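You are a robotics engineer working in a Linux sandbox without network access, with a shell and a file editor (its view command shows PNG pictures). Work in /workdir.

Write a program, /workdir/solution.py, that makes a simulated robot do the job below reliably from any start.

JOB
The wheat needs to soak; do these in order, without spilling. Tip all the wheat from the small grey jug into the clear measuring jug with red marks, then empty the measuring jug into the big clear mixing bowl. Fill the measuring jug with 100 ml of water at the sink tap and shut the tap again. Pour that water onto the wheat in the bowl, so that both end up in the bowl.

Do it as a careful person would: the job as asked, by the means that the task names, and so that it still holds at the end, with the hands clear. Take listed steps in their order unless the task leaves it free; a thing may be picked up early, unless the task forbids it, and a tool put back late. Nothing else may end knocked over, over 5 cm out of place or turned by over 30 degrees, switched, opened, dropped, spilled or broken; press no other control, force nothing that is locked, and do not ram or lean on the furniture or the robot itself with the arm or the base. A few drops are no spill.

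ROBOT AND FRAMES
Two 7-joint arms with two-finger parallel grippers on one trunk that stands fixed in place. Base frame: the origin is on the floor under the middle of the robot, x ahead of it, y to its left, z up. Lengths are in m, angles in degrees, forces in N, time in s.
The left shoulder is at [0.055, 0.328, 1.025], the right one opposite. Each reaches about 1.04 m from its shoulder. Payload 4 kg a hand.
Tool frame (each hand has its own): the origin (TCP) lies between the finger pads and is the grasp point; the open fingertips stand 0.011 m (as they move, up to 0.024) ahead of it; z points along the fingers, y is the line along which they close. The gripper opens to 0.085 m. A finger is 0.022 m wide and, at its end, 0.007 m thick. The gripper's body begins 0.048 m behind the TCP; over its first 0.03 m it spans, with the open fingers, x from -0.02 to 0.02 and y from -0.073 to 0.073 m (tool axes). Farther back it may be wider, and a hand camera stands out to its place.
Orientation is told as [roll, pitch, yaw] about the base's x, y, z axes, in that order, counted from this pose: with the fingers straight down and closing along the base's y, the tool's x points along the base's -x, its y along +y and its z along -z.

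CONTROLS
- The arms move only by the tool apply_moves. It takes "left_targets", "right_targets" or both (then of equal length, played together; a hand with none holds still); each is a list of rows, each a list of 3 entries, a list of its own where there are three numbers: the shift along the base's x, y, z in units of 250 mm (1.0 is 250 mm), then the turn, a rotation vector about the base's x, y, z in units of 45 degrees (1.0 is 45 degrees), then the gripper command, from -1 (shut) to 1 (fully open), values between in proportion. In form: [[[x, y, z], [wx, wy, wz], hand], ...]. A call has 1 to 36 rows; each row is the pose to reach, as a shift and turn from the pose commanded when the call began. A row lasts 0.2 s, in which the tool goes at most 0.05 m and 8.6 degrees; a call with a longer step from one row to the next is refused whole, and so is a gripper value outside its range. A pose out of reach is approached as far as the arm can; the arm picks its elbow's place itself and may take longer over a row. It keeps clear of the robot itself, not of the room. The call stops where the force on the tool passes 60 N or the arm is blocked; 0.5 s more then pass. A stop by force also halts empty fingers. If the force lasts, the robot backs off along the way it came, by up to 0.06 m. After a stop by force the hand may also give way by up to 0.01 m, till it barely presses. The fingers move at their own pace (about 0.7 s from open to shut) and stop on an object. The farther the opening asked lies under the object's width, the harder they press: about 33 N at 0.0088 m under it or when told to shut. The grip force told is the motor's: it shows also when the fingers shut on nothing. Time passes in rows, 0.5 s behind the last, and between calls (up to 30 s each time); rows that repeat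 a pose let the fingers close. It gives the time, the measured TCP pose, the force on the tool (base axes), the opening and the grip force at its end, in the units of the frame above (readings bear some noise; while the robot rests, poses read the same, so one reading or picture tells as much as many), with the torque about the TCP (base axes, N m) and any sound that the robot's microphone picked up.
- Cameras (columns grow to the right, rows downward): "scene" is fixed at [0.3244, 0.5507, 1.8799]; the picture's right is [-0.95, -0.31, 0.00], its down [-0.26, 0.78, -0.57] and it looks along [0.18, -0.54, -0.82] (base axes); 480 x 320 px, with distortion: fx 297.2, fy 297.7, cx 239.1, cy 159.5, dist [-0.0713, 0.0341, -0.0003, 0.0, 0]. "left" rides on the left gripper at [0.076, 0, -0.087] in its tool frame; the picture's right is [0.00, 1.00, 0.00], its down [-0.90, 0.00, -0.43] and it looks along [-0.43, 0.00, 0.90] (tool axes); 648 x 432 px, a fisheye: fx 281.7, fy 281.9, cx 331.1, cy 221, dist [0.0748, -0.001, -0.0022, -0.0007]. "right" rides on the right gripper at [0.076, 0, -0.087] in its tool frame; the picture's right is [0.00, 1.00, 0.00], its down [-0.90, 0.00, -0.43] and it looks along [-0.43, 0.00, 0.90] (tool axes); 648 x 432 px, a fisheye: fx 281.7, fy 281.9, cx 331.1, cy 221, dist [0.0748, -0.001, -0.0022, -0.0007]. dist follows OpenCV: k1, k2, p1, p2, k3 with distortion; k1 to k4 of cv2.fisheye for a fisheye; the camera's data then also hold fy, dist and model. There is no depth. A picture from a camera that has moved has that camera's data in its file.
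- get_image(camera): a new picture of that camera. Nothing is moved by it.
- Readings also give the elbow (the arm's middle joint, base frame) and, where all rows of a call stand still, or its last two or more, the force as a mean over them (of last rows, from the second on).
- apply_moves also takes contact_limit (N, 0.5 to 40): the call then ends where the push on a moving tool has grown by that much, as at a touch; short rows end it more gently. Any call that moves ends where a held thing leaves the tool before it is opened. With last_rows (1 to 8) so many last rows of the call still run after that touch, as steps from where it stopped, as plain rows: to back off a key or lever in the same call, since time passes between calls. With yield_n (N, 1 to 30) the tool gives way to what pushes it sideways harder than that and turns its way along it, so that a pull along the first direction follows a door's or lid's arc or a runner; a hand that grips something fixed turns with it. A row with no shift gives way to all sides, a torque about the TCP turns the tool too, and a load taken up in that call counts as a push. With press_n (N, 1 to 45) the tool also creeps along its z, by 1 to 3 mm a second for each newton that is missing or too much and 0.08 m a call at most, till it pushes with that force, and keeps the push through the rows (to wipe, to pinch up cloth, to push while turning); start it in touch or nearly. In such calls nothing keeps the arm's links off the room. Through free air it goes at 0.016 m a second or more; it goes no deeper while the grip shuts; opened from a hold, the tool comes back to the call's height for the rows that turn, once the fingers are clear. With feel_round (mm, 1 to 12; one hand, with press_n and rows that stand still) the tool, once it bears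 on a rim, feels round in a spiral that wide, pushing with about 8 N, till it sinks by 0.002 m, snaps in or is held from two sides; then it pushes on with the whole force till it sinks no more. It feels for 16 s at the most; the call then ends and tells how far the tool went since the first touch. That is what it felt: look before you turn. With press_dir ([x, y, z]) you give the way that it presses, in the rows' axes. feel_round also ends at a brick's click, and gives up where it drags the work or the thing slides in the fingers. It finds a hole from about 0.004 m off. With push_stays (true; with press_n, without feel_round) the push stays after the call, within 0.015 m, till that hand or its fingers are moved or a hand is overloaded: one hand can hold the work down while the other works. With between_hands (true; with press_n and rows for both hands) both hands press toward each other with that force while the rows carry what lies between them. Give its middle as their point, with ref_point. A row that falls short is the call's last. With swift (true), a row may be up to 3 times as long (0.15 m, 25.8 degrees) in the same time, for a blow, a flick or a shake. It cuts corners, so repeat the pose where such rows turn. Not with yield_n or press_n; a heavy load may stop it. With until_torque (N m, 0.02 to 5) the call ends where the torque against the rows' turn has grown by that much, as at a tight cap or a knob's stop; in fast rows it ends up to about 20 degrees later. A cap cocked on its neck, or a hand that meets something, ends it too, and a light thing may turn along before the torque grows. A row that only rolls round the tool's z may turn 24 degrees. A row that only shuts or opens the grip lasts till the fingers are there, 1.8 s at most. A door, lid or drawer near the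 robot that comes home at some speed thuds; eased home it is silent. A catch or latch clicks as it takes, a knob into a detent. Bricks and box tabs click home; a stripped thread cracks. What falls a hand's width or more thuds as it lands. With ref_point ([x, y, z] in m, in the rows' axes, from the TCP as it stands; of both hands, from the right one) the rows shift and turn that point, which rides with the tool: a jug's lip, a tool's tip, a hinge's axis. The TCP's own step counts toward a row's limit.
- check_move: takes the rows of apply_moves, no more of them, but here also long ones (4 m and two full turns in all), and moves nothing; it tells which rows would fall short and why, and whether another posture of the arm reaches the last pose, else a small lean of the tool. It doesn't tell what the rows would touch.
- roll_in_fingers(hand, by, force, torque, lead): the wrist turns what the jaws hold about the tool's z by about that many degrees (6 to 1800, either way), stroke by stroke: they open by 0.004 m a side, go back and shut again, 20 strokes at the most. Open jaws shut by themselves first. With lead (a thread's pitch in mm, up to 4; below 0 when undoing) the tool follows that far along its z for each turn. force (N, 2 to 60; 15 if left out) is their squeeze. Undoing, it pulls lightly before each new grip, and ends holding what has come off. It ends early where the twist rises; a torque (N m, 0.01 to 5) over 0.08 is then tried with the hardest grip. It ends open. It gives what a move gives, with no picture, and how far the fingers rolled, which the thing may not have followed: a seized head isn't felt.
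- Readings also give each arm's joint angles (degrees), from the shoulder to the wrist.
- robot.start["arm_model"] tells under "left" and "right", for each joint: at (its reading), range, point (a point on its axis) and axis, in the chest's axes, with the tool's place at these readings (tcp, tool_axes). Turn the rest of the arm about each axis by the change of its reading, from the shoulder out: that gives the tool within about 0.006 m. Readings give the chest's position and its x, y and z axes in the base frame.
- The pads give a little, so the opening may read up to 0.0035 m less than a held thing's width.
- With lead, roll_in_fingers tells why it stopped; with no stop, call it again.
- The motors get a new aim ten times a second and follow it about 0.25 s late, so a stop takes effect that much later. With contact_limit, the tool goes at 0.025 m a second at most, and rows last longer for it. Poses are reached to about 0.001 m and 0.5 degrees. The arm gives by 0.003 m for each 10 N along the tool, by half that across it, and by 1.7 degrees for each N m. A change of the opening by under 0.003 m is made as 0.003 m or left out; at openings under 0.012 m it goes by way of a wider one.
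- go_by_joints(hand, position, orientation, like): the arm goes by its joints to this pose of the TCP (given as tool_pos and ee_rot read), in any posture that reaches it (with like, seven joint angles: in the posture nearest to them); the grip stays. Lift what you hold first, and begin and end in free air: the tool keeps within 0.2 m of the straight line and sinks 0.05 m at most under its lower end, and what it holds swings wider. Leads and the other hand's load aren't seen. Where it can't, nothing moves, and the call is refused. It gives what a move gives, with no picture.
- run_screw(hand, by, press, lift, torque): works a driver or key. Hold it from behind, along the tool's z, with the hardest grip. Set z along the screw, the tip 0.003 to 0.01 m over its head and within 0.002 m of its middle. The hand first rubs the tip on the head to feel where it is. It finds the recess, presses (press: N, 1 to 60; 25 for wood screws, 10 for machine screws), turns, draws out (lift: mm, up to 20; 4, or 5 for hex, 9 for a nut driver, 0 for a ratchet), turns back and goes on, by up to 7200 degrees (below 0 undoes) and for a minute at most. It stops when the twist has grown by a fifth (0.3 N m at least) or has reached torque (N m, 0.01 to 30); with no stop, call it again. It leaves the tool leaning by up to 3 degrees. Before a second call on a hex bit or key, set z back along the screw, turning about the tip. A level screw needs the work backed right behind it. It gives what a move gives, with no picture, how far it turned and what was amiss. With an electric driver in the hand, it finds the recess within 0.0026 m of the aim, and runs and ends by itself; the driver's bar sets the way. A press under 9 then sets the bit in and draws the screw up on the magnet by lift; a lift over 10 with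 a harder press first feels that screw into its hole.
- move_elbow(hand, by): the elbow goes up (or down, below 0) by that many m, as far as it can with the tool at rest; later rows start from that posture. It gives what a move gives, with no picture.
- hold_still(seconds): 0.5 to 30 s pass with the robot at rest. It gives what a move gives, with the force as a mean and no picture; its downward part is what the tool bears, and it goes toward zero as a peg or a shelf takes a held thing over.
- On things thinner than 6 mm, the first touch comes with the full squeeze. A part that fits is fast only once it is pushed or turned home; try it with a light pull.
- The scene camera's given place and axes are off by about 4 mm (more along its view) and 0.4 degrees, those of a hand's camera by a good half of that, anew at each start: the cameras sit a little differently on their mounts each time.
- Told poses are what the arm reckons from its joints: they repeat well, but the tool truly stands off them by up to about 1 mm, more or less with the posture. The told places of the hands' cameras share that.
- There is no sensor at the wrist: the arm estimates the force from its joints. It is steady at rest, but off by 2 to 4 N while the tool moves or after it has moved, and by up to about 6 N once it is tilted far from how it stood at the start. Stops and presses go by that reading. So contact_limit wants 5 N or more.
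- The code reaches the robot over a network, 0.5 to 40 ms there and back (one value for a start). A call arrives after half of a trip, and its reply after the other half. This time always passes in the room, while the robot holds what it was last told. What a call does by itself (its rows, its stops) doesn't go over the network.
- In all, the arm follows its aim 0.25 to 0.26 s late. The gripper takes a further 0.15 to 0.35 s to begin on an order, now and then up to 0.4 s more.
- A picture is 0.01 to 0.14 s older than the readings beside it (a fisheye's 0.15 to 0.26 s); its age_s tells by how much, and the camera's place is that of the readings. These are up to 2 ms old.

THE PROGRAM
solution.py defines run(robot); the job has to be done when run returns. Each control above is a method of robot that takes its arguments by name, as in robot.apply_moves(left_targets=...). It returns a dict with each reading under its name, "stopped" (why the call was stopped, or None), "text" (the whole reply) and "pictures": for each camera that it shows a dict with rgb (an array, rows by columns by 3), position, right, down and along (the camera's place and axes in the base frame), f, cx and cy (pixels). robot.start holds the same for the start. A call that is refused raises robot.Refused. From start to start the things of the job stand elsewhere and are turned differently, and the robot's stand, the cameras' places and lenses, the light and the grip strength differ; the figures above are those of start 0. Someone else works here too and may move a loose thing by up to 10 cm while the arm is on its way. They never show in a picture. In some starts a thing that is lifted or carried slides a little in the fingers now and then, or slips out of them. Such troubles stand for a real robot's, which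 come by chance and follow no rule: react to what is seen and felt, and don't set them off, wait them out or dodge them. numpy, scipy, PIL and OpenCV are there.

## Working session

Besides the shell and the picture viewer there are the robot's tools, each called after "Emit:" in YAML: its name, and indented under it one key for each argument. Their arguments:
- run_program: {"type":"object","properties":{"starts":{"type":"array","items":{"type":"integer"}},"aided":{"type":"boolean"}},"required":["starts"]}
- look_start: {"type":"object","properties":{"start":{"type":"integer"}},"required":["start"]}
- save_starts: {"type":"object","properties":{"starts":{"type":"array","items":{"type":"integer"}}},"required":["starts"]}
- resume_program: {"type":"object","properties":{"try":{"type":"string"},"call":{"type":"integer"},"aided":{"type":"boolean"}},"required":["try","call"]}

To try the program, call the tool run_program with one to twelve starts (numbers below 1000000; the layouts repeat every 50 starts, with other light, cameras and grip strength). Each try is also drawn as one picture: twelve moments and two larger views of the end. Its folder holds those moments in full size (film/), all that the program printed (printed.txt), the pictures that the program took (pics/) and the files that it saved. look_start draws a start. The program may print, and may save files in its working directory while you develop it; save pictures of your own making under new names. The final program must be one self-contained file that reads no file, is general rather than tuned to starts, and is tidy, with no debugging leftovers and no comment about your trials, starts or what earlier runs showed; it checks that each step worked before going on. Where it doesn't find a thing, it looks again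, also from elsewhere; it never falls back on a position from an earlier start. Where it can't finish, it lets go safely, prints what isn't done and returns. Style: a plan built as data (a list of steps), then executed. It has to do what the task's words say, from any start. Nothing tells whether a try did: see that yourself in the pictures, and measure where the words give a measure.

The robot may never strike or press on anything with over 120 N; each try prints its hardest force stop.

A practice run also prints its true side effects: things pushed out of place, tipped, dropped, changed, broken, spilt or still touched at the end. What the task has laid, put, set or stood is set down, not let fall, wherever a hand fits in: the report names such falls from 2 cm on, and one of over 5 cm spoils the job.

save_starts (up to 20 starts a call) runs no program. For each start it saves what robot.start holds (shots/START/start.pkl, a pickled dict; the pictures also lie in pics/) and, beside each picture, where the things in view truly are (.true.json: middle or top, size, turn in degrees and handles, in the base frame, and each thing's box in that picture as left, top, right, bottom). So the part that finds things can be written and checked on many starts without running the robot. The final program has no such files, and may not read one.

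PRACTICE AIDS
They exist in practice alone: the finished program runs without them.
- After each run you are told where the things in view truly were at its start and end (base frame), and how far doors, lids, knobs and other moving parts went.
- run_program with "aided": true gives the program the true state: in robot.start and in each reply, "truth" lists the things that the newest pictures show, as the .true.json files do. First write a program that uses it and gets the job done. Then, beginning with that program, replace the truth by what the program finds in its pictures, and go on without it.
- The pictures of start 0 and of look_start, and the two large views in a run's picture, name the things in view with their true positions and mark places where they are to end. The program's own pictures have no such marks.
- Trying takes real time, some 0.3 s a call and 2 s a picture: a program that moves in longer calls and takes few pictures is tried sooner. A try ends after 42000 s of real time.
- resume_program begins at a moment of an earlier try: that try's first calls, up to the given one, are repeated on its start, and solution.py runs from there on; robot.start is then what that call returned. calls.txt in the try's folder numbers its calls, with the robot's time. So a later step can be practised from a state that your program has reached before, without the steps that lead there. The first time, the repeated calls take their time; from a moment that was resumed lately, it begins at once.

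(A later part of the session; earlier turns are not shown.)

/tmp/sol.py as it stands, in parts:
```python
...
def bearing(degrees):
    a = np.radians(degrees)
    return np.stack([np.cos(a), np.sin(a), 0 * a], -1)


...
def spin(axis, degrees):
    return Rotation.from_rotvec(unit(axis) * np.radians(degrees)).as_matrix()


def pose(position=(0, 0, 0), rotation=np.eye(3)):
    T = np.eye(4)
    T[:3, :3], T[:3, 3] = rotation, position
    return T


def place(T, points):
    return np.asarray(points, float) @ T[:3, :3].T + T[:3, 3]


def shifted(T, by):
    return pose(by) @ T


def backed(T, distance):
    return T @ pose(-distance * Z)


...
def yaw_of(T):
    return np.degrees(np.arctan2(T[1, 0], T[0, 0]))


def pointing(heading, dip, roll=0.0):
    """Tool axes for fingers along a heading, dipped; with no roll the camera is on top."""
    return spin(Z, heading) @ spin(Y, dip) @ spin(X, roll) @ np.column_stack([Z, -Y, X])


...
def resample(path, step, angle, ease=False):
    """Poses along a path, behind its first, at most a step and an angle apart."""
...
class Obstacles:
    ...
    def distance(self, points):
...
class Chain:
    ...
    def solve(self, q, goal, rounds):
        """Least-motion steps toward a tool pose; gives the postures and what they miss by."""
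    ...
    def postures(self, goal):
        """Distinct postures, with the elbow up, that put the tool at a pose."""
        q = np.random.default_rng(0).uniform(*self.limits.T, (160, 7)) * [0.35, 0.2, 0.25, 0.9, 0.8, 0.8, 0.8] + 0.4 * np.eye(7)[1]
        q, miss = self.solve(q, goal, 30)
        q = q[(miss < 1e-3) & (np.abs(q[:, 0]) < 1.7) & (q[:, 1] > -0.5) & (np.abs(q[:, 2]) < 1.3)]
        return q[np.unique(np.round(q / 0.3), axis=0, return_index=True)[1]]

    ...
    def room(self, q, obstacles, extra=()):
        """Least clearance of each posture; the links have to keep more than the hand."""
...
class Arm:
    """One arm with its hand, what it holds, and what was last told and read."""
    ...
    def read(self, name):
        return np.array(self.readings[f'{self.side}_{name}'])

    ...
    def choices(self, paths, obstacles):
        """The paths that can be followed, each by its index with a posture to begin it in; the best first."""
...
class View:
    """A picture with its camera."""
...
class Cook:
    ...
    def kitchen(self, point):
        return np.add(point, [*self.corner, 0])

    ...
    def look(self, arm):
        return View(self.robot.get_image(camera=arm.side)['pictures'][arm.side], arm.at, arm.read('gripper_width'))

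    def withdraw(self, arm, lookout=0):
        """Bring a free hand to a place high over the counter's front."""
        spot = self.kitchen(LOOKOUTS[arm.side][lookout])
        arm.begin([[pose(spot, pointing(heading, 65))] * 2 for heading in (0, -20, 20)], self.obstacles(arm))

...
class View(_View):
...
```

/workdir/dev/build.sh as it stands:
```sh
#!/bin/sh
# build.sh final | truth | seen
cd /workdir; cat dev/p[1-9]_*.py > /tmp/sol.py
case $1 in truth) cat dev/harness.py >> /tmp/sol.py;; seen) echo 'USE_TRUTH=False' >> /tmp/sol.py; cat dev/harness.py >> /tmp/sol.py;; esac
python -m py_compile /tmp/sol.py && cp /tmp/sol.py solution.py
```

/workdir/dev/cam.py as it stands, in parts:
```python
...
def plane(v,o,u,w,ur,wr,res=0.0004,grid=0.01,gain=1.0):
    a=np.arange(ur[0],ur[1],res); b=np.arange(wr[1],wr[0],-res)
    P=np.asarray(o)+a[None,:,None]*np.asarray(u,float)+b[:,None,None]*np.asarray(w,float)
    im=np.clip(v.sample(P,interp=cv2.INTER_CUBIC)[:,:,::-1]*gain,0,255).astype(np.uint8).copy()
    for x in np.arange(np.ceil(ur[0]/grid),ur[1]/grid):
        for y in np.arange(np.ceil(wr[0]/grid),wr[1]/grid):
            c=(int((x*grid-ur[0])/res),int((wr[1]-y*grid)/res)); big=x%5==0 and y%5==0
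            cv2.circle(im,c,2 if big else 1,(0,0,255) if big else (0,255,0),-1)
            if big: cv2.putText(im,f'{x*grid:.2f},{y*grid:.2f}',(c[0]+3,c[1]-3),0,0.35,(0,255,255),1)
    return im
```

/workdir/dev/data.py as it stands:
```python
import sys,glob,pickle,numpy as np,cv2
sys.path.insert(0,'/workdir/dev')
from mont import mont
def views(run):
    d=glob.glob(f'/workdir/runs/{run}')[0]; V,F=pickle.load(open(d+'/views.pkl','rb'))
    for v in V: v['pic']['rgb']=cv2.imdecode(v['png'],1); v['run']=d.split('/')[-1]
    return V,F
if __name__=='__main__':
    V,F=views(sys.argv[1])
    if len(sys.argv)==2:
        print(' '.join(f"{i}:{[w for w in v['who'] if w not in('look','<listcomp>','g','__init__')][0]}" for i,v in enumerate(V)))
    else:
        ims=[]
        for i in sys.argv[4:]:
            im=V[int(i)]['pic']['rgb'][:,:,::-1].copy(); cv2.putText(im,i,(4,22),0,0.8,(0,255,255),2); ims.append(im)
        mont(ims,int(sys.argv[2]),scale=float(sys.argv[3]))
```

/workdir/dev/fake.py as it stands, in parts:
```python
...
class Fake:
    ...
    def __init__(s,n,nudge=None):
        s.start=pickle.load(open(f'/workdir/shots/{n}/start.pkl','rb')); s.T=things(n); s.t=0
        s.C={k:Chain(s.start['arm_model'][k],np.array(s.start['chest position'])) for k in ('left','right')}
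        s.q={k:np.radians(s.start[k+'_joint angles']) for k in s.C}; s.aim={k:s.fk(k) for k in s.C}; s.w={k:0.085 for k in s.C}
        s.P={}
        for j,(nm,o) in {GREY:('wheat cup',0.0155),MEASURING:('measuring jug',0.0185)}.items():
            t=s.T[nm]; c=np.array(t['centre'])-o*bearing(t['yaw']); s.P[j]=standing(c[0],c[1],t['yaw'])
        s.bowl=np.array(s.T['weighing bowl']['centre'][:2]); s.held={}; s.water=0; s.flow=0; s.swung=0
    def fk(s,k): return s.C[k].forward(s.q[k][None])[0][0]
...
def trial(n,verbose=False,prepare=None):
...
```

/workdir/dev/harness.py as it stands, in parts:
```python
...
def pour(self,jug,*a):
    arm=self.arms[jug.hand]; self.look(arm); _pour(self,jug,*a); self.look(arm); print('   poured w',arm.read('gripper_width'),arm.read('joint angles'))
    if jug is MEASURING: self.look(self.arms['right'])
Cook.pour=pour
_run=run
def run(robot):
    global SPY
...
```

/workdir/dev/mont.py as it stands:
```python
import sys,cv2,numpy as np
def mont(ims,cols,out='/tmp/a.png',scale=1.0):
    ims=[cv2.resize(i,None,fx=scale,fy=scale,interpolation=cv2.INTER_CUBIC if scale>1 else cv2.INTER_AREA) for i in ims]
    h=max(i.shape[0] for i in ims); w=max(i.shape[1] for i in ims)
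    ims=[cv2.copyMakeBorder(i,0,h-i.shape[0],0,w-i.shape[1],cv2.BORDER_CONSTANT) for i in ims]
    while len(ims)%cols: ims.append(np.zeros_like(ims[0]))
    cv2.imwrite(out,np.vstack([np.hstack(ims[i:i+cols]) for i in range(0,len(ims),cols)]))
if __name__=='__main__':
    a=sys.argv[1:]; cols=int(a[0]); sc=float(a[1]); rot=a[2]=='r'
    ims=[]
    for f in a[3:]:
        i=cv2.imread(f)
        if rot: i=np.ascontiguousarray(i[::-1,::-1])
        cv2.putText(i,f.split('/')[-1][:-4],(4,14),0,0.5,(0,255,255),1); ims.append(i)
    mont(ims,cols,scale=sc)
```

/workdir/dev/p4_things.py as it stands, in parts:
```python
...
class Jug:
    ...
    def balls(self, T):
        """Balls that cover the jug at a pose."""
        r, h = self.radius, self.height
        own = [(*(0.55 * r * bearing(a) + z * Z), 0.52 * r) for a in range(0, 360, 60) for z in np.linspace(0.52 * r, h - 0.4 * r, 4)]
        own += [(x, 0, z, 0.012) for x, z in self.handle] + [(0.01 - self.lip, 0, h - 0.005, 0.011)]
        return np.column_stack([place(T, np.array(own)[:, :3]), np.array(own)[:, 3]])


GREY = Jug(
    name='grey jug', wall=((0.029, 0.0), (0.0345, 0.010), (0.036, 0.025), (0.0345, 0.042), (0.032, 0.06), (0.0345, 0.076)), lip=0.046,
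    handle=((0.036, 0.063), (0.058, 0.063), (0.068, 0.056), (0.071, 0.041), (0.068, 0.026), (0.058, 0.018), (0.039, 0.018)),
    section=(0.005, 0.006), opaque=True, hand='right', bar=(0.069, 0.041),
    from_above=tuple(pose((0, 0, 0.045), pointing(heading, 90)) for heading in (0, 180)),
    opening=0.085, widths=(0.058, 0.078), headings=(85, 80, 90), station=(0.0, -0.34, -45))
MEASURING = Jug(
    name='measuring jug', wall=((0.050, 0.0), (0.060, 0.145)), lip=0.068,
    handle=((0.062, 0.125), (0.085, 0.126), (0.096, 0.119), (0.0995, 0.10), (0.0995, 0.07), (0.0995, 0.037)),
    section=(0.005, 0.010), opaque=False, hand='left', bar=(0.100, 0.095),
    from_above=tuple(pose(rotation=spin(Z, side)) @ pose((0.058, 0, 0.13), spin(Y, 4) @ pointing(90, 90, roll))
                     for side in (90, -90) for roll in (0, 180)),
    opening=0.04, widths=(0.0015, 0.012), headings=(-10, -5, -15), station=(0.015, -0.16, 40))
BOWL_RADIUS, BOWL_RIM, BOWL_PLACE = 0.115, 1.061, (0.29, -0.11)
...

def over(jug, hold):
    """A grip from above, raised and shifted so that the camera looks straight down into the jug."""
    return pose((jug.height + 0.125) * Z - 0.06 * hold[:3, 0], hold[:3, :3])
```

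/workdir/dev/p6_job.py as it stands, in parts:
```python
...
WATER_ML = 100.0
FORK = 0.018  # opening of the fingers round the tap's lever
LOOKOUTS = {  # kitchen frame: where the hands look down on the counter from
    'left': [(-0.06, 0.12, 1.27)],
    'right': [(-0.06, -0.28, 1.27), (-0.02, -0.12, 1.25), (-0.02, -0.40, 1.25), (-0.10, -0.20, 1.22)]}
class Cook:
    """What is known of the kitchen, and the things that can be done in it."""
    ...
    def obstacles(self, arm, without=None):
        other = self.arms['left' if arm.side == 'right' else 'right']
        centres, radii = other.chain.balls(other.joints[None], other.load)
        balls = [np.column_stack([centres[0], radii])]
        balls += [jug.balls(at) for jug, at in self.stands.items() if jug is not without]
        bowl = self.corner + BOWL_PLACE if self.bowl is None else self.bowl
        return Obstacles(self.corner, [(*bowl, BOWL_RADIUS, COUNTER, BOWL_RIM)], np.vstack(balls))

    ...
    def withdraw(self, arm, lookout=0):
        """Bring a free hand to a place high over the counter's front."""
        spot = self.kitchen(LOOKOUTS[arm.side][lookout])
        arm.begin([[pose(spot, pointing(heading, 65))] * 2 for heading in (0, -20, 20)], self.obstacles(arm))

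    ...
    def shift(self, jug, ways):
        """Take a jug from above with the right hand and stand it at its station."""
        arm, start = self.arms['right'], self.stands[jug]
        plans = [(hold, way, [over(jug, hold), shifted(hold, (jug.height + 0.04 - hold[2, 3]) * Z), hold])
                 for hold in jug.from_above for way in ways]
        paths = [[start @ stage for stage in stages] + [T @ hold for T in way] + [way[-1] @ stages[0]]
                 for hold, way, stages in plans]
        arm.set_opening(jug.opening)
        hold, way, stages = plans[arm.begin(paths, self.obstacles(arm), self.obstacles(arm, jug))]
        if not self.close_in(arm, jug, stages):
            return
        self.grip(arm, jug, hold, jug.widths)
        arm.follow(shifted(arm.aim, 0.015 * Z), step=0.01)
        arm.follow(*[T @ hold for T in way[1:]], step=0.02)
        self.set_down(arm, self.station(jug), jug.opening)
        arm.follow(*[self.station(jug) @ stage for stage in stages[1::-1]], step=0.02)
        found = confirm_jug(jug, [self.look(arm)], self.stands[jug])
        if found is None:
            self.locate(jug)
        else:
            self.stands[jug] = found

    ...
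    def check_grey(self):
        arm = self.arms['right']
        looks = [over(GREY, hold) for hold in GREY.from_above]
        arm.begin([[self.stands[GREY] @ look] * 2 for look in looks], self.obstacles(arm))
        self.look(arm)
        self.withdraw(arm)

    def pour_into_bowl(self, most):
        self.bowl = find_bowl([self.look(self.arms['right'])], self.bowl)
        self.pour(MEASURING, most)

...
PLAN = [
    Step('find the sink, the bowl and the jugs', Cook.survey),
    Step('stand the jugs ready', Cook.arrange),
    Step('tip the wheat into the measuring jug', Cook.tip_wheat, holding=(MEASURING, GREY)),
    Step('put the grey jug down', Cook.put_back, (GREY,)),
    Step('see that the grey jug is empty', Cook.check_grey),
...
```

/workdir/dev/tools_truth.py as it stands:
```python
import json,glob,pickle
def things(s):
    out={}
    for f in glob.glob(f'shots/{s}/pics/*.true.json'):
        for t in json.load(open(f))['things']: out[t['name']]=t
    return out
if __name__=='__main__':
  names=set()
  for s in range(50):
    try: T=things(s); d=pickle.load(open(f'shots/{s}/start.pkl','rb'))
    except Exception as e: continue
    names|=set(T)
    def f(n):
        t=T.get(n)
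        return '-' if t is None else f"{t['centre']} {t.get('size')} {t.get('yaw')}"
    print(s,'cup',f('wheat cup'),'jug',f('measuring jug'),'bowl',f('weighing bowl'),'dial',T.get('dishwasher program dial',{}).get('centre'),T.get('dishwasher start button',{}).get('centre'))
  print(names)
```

View /workdir/runs/013_start2/film.png

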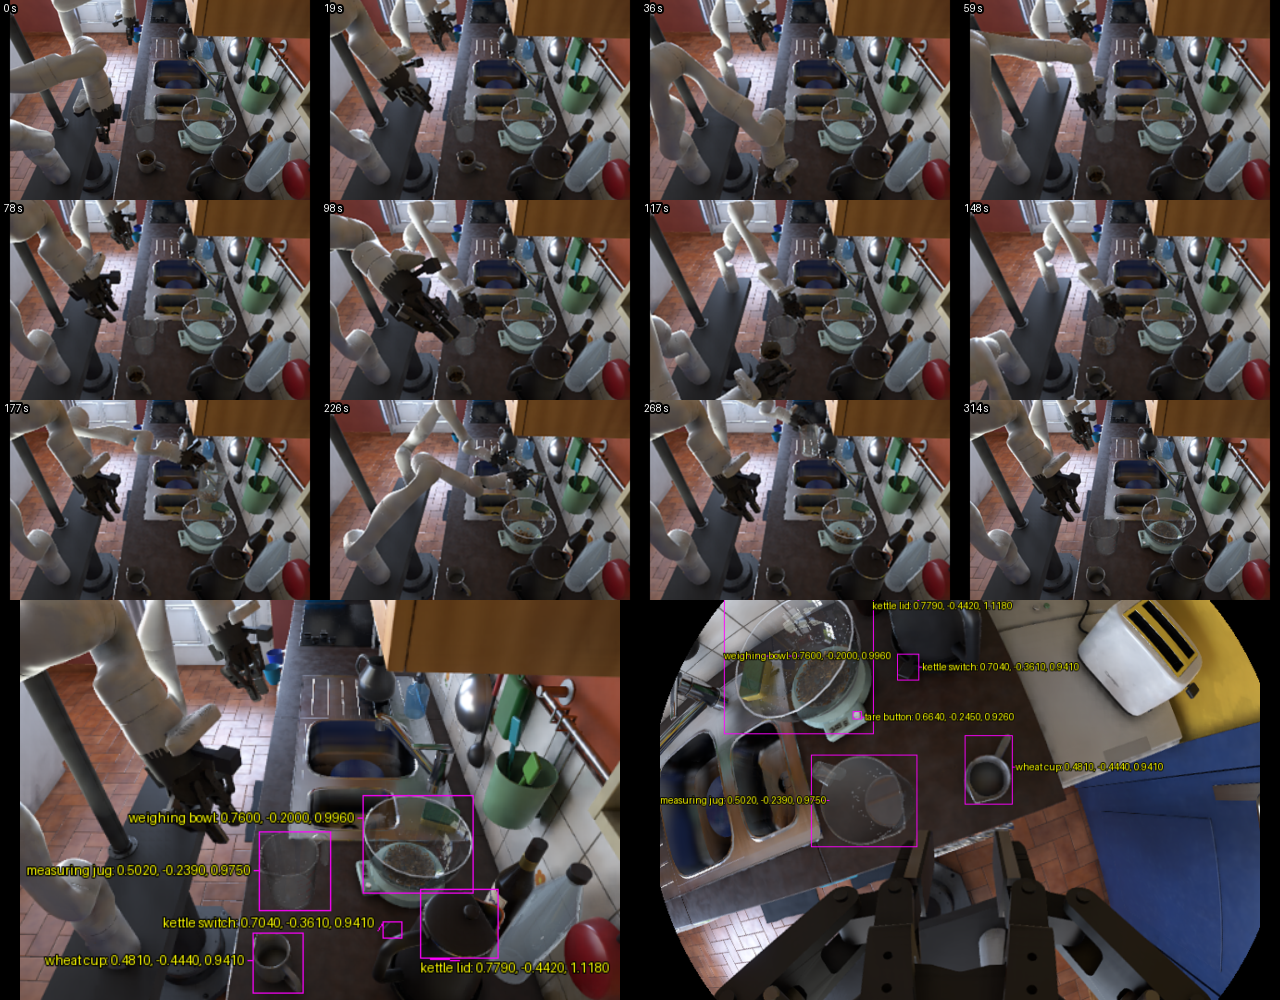

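```bash
cd /workdir; cat > dev/scale.py <<'E'
import sys; sys.path.insert(0,'/workdir/dev')
from data import *; from cam import View,plane
ims=[]
for run in sorted(glob.glob(f'/workdir/runs/{sys.argv[1]}')):
    try: V,F=views(run.split('/')[-1])
    except Exception: continue
    S=[v for v in V if 'scale' in v.get('tag','')] or [v for v in V if 'pour_into_bowl' in v['who']][3::4]
    b=[t for v in V for t in (v['truth'] or []) if t['name']=='weighing bowl']
    c=np.array(b[0]['centre'][:2]) if b else np.array([f for f in F if f[0]=='bowl'][0][2])
    for v in S:
        im=plane(View(v['pic']),[c[0]-0.09,c[1]-0.01,0.926],[0.14,-0.99,0],[0.99,0.14,0],(-0.05,0.05),(-0.025,0.025),res=0.0005,grid=10,gain=1.2)
        cv2.putText(im,run.split('_')[-1],(2,12),0,0.45,(0,255,255),1); ims.append(im)
mont(ims,8)
E
python dev/scale.py '013_*'; cp /tmp/a.png /tmp/b.png; python dev/data.py 013_start2 3 0.8 2 3 4 5 7 8 16 17 21
```

```text
(no output)
```

View /tmp/b.png

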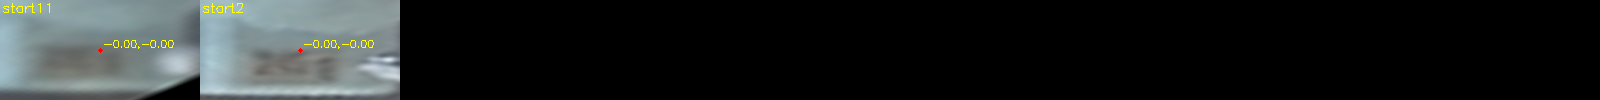

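View /tmp/a.png

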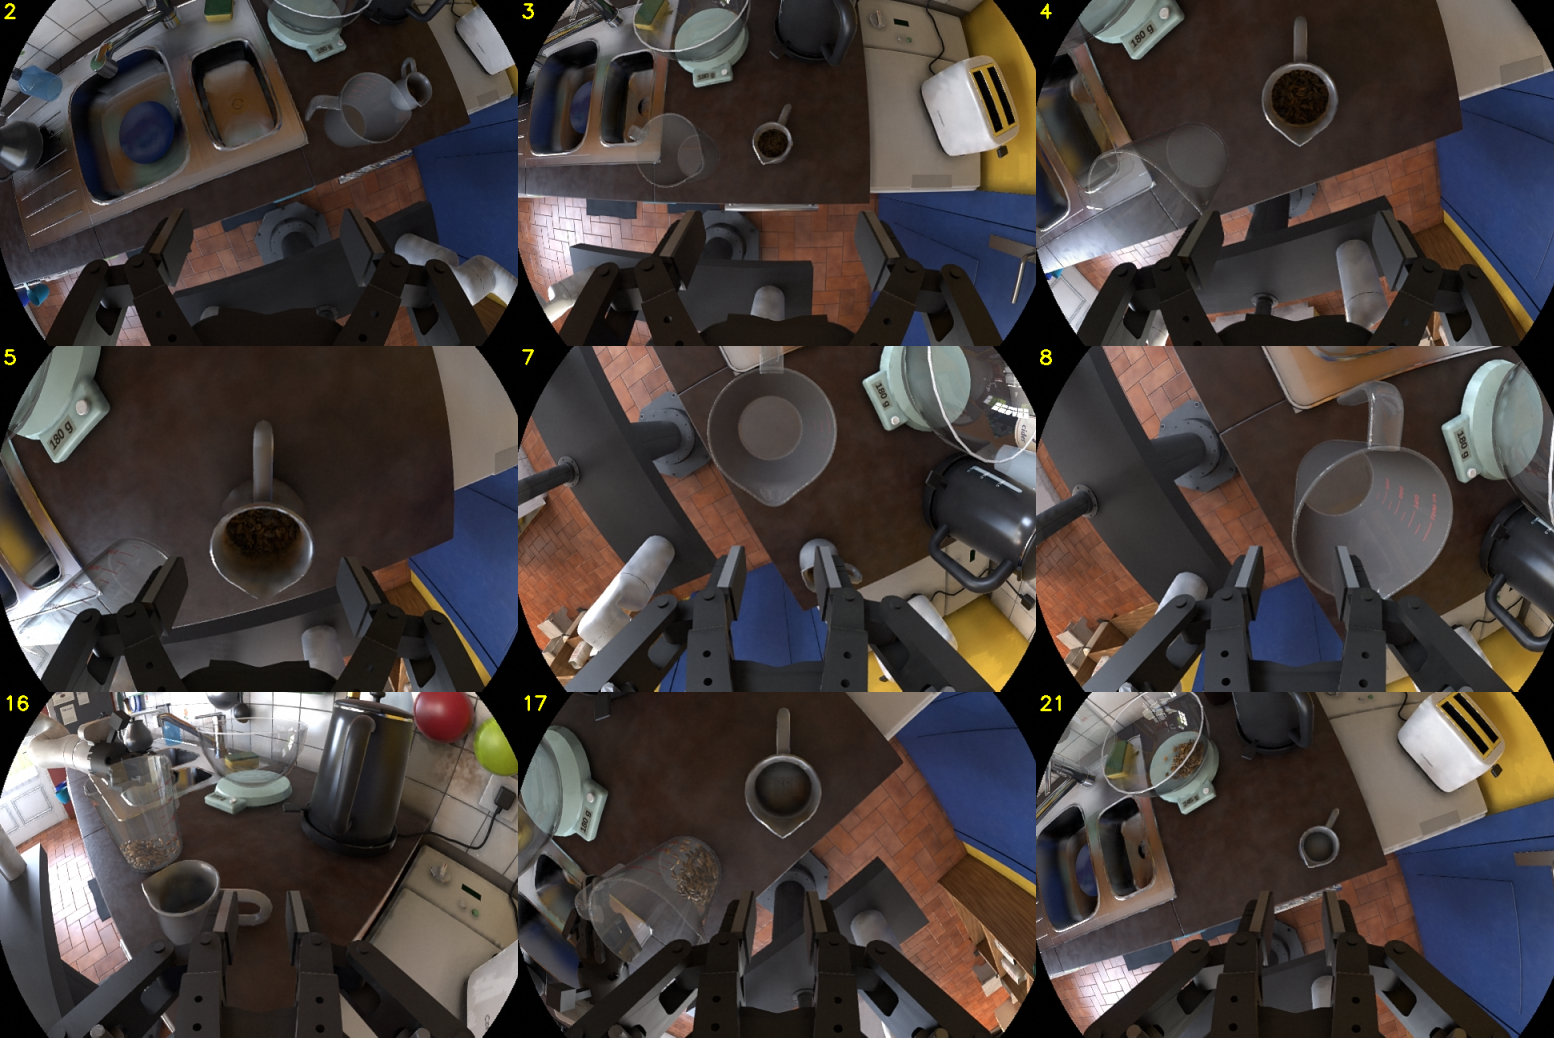

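```bash
cd /workdir; sed -i 's/pointing(heading, 65))\] \* 2 for heading in (0, -20, 20)\]/pointing(heading, 50))] * 2 for heading in (0, -10, 10)]/' dev/p6_job.py; sed -i 's/(jug.height + 0.125) \* Z - 0.06 \* hold/(jug.height + 0.125) * Z - 0.035 * hold/' dev/p4_things.py
cat > /tmp/t.py <<'E'
import sys; sys.path.insert(0,'/workdir/dev')
import fake; from fake import *
old=Arm.begin
def begin(self,paths,obs,on=None):
    try: return old(self,paths,obs,on)
    except Trouble:
        on=on or obs; c=self.chain; print('  choices',len(self.choices(paths,on)),file=sys.stderr)
        for p in paths:
            q=c.postures(p[0]); Q=[];M=[]
            if not len(q): print('  no posture',file=sys.stderr); continue
            for g in [p[0]]+resample(p,0.04,10): q,m=c.solve(q,g,4); Q.append(q); M.append(m)
            Q=np.array(Q); miss=np.max(M,0); sl=np.minimum(Q-c.limits[:,0],c.limits[:,1]-Q).min((0,2)); i=np.argmax(sl-100*miss)
            ce,ra=c.balls(Q[:,i]); fr=on.distance(ce)-ra; k=np.unravel_index(fr.argmin(),fr.shape)
            print('  miss %.3f slack %.2f room %.3f at %d/%d ball %d'%(miss[i],sl[i],c.room(Q[:,i],on).min(),k[0],len(Q),k[1]),(ce[k]-np.append(F.bowl-BOWL_PLACE,0)).round(2),'J7',np.degrees(Q[[0,-1],i,6]).round(),file=sys.stderr)
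        raise
Arm.begin=begin
def prep(f):
    global F; F=f; print([(j.name,(T[:2,3]-f.bowl+BOWL_PLACE).round(3).tolist(),round(yaw_of(T))) for j,T in f.P.items()],file=sys.stderr)
for n in (1,6,7,18,19,22): trial(n,prepare=prep)
E
OMP_NUM_THREADS=1 python /tmp/t.py 2>&1 | cut -c1-150
```

```text
[('grey jug', [0.053, -0.395], 116), ('measuring jug', [0.06, -0.045], -171)]
1 ok t 319 swing 32.2 water 103 cpu 8
[('grey jug', [0.012, -0.366], 49), ('measuring jug', [0.005, -0.133], -129)]
  choices 0
  miss 0.066 slack 0.00 room 0.014 at 2/27 ball 6 [ 0.05 -0.18  1.42] J7 [-152.   22.]
  miss 0.063 slack 0.00 room 0.014 at 2/29 ball 6 [ 0.05 -0.18  1.42] J7 [  16. -159.]
  no posture
  no posture
  no posture
  no posture
  miss 0.076 slack 0.00 room -0.013 at 25/27 ball 6 [ 0.05 -0.17  1.46] J7 [-145.   19.]
  miss 0.076 slack 0.00 room -0.013 at 27/29 ball 6 [ 0.06 -0.17  1.46] J7 [  19. -161.]
6 FAIL Trouble('the right arm has no clear way') after ['done: find the sink, the bowl and the jugs'] ['r withdraw 2 [8, -7, 2, 85, -3, 62, 5]'] t 19 
[('grey jug', [-0.044, -0.423], 20), ('measuring jug', [0.019, -0.12], 132)]
7 ok t 298 swing 28.8 water 103 cpu 5
[('grey jug', [-0.03, -0.371], -97), ('measuring jug', [-0.001, -0.132], -166)]
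  choices 0
  miss 0.064 slack 0.00 room 0.018 at 24/25 ball 6 [ 0.02 -0.12  1.48] J7 [ -24. -159.]
  miss 0.069 slack 0.00 room 0.025 at 29/30 ball 6 [ 0.02 -0.13  1.49] J7 [-170.   21.]
  no posture
  no posture
  no posture
  no posture
  miss 0.076 slack 0.00 room -0.013 at 23/25 ball 6 [ 0.06 -0.17  1.46] J7 [ -19. -161.]
  miss 0.078 slack 0.00 room -0.013 at 28/30 ball 6 [ 0.06 -0.17  1.46] J7 [-172.   18.]
18 FAIL Trouble('the right arm has no clear way') after ['done: find the sink, the bowl and the jugs'] ['r withdraw 1 [1, -5, -17, 83, 18, 66, -30]'] 
[('grey jug', [0.033, -0.28], 69), ('measuring jug', [0.033, -0.053], -121)]
19 ok t 306 swing 29.3 water 103 cpu 7
[('grey jug', [0.019, -0.261], 153), ('measuring jug', [0.027, -0.064], 166)]
22 ok t 312 swing 30.9 water 103 cpu 7
```

```bash
cd /workdir; python - <<'E'
s=open('dev/p4_things.py').read()
s=s[:s.index('\n\ndef over(')]
open('dev/p4_things.py','w').write(s)
s=open('dev/p6_job.py').read()
s=s.replace('''[over(jug, hold), shifted(hold, (jug.height + 0.04 - hold[2, 3]) * Z), hold])''','''[shifted(hold, (z - hold[2, 3]) * Z) for z in (HOVER, jug.height + 0.03)] + [hold])''')
s=s.replace('''        looks = [over(GREY, hold) for hold in GREY.from_above]
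        arm.begin([[self.stands[GREY] @ look] * 2 for look in looks], self.obstacles(arm))
''','''        looks = [pose(place(self.stands[GREY], HOVER * Z) - 0.04 * bearing(heading), pointing(heading, 65)) for heading in (0, 30, -30)]
        arm.begin([[look] * 2 for look in looks], self.obstacles(arm))
''')
s=s.replace("FORK = 0.018","HOVER = 0.205  # height over the counter at which the fingers clear both jugs\nFORK = 0.018")
open('dev/p6_job.py','w').write(s)
s=open('dev/harness.py').read()
s=s.replace("_run=run\n","""_pb=Cook.put_back
def put_back(self,jug):
    _pb(self,jug)
    if jug is MEASURING: VIEWS[-1]['tag']='scale'
for st in PLAN:
    if st.action is _pb: st.action=put_back
_run=run
""")
open('dev/harness.py','w').write(s)
E
export OMP_NUM_THREADS=1; (python dev/fake.py $(seq 0 24) > /tmp/f1.txt &  python dev/fake.py $(seq 25 49) > /tmp/f2.txt; wait); cat /tmp/f1.txt /tmp/f2.txt | grep -v ' ok ' | cut -c1-200; cat /tmp/f1.txt /tmp/f2.txt | grep -c ' ok '; dev/build.sh truth
sed -i "s/or \[v for v in V if 'pour_into_bowl' in v\['who'\]\]\[3::4\]/or V[-1:]/; s/grid=10,gain=1.2/grid=0.7,gain=1.2/; s/(-0.05,0.05),(-0.025,0.025)/(-0.045,0.035),(-0.03,0.01)/" dev/scale.py; sed -i 's/cv2.circle(im,c,2 if big else 1,(0,0,255) if big else (0,255,0),-1)/if grid>0.5: continue\n            cv2.circle(im,c,2 if big else 1,(0,0,255) if big else (0,255,0),-1)/' dev/cam.py; python dev/scale.py '013_*'
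```

```text
0 FAIL Trouble('the right arm has no clear way') after ['done: find the sink, the bowl and the jugs'] ['r withdraw 0 [3, -20, -9, 93, 6, 67, -13]'] t 19 swing 4.8 water 0 cpu 1
1 FAIL Trouble('the right arm has no clear way') after ['done: find the sink, the bowl and the jugs'] ['r withdraw 0 [1, -27, -1, 97, 1, 70, -2]'] t 19 swing 4.7 water 0 cpu 2
8 FAIL Trouble('the right arm has no clear way') after ['done: find the sink, the bowl and the jugs'] ['r withdraw 1 [0, -21, 1, 94, 6, 67, -9]'] t 19 swing 4.6 water 0 cpu 2
10 FAIL Trouble('the right arm has no clear way') after ['done: find the sink, the bowl and the jugs'] ['r withdraw 0 [1, -21, 8, 94, -2, 67, 8]'] t 19 swing 5.0 water 0 cpu 2
12 FAIL Trouble('the right arm has no clear way') after ['done: find the sink, the bowl and the jugs'] ['r shift 3 [-2, 33, 4, 50, -2, 97, -88]'] t 53 swing 7.2 water 0 cpu 2
17 FAIL Trouble('the right arm has no clear way') after ['done: find the sink, the bowl and the jugs'] ['r withdraw 0 [1, -21, 8, 94, -2, 67, 8]'] t 19 swing 5.0 water 0 cpu 1
19 FAIL Trouble('the right arm has no clear way') after ['done: find the sink, the bowl and the jugs'] ['r shift 0 [7, 18, -1, 73, 0, 89, 61]'] t 46 swing 6.0 water 0 cpu 2
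25 FAIL Trouble('the right arm has no clear way') after ['done: find the sink, the bowl and the jugs'] ['r withdraw 1 [-1, -26, -8, 96, 8, 72, -18]'] t 16 swing 4.4 water 0 cpu 1
28 FAIL Trouble('the right arm has no clear way') after ['done: find the sink, the bowl and the jugs'] ['r shift 2 [-10, 13, -8, 81, 2, 87, -2]'] t 44 swing 5.2 water 0 cpu 2
30 FAIL Trouble('the right arm has no clear way') after ['done: find the sink, the bowl and the jugs'] ['r withdraw 2 [8, -7, 2, 85, -3, 62, 5]'] t 19 swing 4.9 water 0 cpu 1
31 FAIL Trouble('the right arm has no clear way') after ['done: find the sink, the bowl and the jugs'] ['r withdraw 2 [17, -20, 4, 94, 3, 66, -3]'] t 22 swing 6.0 water 0 cpu 1
36 FAIL Trouble('the right arm has no clear way') after ['done: find the sink, the bowl and the jugs'] ['r withdraw 2 [8, -7, 2, 85, -3, 62, 5]'] t 22 swing 5.6 water 0 cpu 1
37 FAIL Trouble('the right arm has no clear way') after ['done: find the sink, the bowl and the jugs'] ['r shift 1 [29, 15, 0, 78, 0, 83, 95]'] t 45 swing 6.6 water 0 cpu 2
45 FAIL Trouble('the right arm has no clear way') after ['done: find the sink, the bowl and the jugs'] ['r withdraw 0 [3, -20, -9, 93, 6, 67, -13]'] t 19 swing 4.6 water 0 cpu 2
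36
```

View /tmp/a.png

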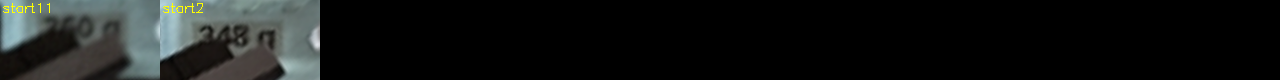

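```bash
cd /workdir; python - <<'E'
s=open('dev/harness.py').read()
a=s.index("_pb=Cook.put_back"); b=s.index("_run=run\n")
s=s[:a]+s[b:]
s=s.replace("    if jug is MEASURING: self.look(self.arms['right'])\n","""    if jug is MEASURING:
        r=self.arms['right']; self.look(r)
        r.begin([[pose(self.kitchen((0.10,-0.19,1.06)),pointing(h,55))]*2 for h in (20,35)],self.obstacles(r)); self.look(r); VIEWS[-1]['tag']='scale'; self.withdraw(r)
""")
open('dev/harness.py','w').write(s)
E
sed -i 's/for n in (1,6,7,18,19,22)/for n in (0,1,12,19,28,30)/' /tmp/t.py; OMP_NUM_THREADS=1 python /tmp/t.py 2>&1 | cut -c1-100
```

```text
[('grey jug', [0.003, -0.367], 120), ('measuring jug', [0.009, -0.055], -51)]
  choices 0
  miss 0.000 slack 0.13 room -0.000 at 0/15 ball 6 [ 0.07 -0.    1.42] J7 [-92.  -7.]
  miss 0.000 slack 0.14 room -0.000 at 0/15 ball 6 [ 0.07 -0.    1.42] J7 [-84.   4.]
  miss 0.000 slack 0.36 room -0.008 at 14/15 ball 6 [ 0.07 -0.22  1.43] J7 [-84.  21.]
  miss 0.000 slack 0.22 room -0.008 at 14/15 ball 6 [ 0.07 -0.22  1.43] J7 [-101.   -3.]
0 FAIL Trouble('the right arm has no clear way') after ['done: find the sink, the bowl and the jugs'
[('grey jug', [0.053, -0.395], 116), ('measuring jug', [0.06, -0.045], -171)]
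  choices 0
  miss 0.000 slack 0.35 room -0.001 at 0/21 ball 6 [ 0.07 -0.12  1.42] J7 [   5. -132.]
  miss 0.000 slack 0.31 room -0.001 at 0/27 ball 6 [ 0.07 -0.12  1.42] J7 [-22. 156.]
  miss 0.000 slack 0.43 room -0.001 at 0/21 ball 6 [ 0.07 -0.12  1.42] J7 [147.   3.]
  miss 0.000 slack 0.16 room -0.001 at 0/27 ball 6 [ 0.07 -0.12  1.42] J7 [-27. 146.]
  miss 0.000 slack 0.36 room -0.008 at 20/21 ball 6 [ 0.07 -0.22  1.43] J7 [152.  41.]
  miss 0.000 slack 0.06 room -0.008 at 26/27 ball 6 [ 0.07 -0.22  1.43] J7 [-44. 161.]
  miss 0.000 slack 0.35 room -0.008 at 20/21 ball 6 [ 0.07 -0.22  1.43] J7 [ -29. -140.]
  miss 0.010 slack 0.00 room -0.008 at 26/27 ball 6 [ 0.07 -0.22  1.43] J7 [-38. 175.]
1 FAIL Trouble('the right arm has no clear way') after ['done: find the sink, the bowl and the jugs'
[('grey jug', [0.029, -0.271], 87), ('measuring jug', [0.015, -0.041], -47)]
  choices 0
  no posture
  no posture
  miss 0.000 slack 0.15 room -0.008 at 13/14 ball 6 [ 0.07 -0.22  1.43] J7 [-61.  35.]
  miss 0.000 slack 0.13 room -0.008 at 13/14 ball 6 [ 0.07 -0.22  1.43] J7 [-51.  42.]
12 FAIL Trouble('the right arm has no clear way') after ['done: find the sink, the bowl and the jugs
[('grey jug', [0.033, -0.28], 69), ('measuring jug', [0.033, -0.053], -121)]
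  choices 0
  miss 0.000 slack 0.22 room -0.014 at 0/22 ball 6 [ 0.1  -0.09  1.42] J7 [ 23. 161.]
  miss 0.000 slack 0.24 room -0.014 at 0/26 ball 6 [ 0.1  -0.09  1.42] J7 [  35. -159.]
  miss 0.000 slack 0.24 room -0.014 at 0/22 ball 6 [ 0.1  -0.09  1.42] J7 [-149.   -6.]
  miss 0.000 slack 0.20 room -0.014 at 0/26 ball 6 [ 0.1  -0.09  1.42] J7 [  42. -139.]
  miss 0.000 slack 0.36 room -0.008 at 21/22 ball 6 [ 0.07 -0.22  1.43] J7 [-153.   26.]
  miss 0.000 slack 0.13 room -0.008 at 25/26 ball 6 [ 0.07 -0.22  1.43] J7 [  31. -125.]
  miss 0.000 slack 0.17 room -0.008 at 21/22 ball 6 [ 0.07 -0.22  1.43] J7 [-140.   35.]
  miss 0.000 slack 0.36 room -0.008 at 25/26 ball 6 [ 0.07 -0.22  1.43] J7 [   3. -154.]
19 FAIL Trouble('the right arm has no clear way') after ['done: find the sink, the bowl and the jugs
[('grey jug', [-0.008, -0.265], 176), ('measuring jug', [0.014, -0.079], -115)]
  choices 0
  miss 0.000 slack 0.26 room -0.008 at 0/21 ball 6 [ 0.09 -0.11  1.42] J7 [-146.  -16.]
  miss 0.000 slack 0.34 room -0.008 at 0/26 ball 6 [ 0.09 -0.11  1.42] J7 [  55. -151.]
  miss 0.000 slack 0.35 room -0.008 at 0/21 ball 6 [ 0.09 -0.11  1.42] J7 [-133.    7.]
  miss 0.000 slack 0.25 room -0.008 at 0/26 ball 6 [ 0.09 -0.11  1.42] J7 [  63. -122.]
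  miss 0.000 slack 0.37 room -0.008 at 20/21 ball 6 [ 0.07 -0.22  1.43] J7 [-144.   34.]
  miss 0.015 slack 0.00 room -0.008 at 25/26 ball 6 [ 0.07 -0.22  1.43] J7 [  15. -148.]
  miss 0.000 slack 0.17 room -0.008 at 20/21 ball 6 [ 0.07 -0.22  1.43] J7 [-158.    3.]
  miss 0.000 slack 0.37 room -0.008 at 25/26 ball 6 [ 0.07 -0.22  1.43] J7 [  15. -146.]
28 FAIL Trouble('the right arm has no clear way') after ['done: find the sink, the bowl and the jugs
[('grey jug', [-0.024, -0.414], 132), ('measuring jug', [-0.029, -0.02], -106)]
  choices 0
  no posture
  no posture
  no posture
  no posture
  miss 0.000 slack 0.10 room -0.024 at 2/20 ball 6 [-0.11  0.    1.35] J7 [-138.   26.]
  miss 0.000 slack 0.10 room -0.028 at 5/27 ball 6 [-0.08  0.02  1.36] J7 [  14. -159.]
  miss 0.000 slack 0.09 room -0.024 at 2/20 ball 6 [-0.11  0.    1.35] J7 [-130.   31.]
  miss 0.000 slack 0.10 room -0.027 at 5/27 ball 6 [-0.08  0.02  1.36] J7 [  20. -154.]
30 FAIL Trouble('the right arm has no clear way') after ['done: find the sink, the bowl and the jugs
```

```bash
cd /workdir; python - <<'E'
s=open('dev/p4_things.py').read()
s=s.replace('''    from_above=tuple(pose(rotation=spin(Z, side)) @ pose((0.058, 0, 0.13), spin(Y, 4) @ pointing(90, 90, roll))
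                     for side in (90, -90) for roll in (0, 180)),''','''    from_above=tuple(pose(rotation=spin(Z, side)) @ pose((0.058, 0, 0.13), spin(Y, 4) @ pointing(90, dip, roll))
                     for side in (70, -70, 120, -120) for dip, roll in ((90, 0), (90, 180), (72, 0), (108, 180))),''')
s=s.replace("pose((0, 0, 0.045), pointing(heading, 90)) for heading in (0, 180))","pose((0, 0, 0.045), pointing(heading, 90)) for heading in (0, 180))")
open('dev/p4_things.py','w').write(s)
s=open('dev/p6_job.py').read()
s=s.replace("HOVER = 0.205","HOVER = 0.19").replace("'left': [(-0.06, 0.12, 1.27)]","'left': [(-0.06, 0.24, 1.27)]")
s=s.replace("[shifted(hold, (z - hold[2, 3]) * Z) for z in (HOVER, jug.height + 0.03)]","[backed(hold, (hold[2, 3] - z) / hold[2, 2]) for z in (HOVER, jug.height + 0.03)]")
open('dev/p6_job.py','w').write(s)
E
export OMP_NUM_THREADS=1; (python dev/fake.py $(seq 0 24) > /tmp/f1.txt &  python dev/fake.py $(seq 25 49) > /tmp/f2.txt; wait); cat /tmp/f1.txt /tmp/f2.txt | grep -v ' ok ' | cut -c1-200; cat /tmp/f1.txt /tmp/f2.txt | grep -c ' ok '; tail -n 3 /tmp/f1.txt; dev/build.sh truth
```

```text
37 FAIL Trouble('the right arm has no clear way') after ['done: find the sink, the bowl and the jugs'] ['r shift 8 [20, 17, -5, 78, -1, 82, -51]'] t 44 swing 5.9 water 0 cpu 3
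49
22 ok t 296 swing 26.6 water 103 cpu 9
23 ok t 298 swing 28.2 water 103 cpu 6
24 ok t 296 swing 28.3 water 103 cpu 6
```

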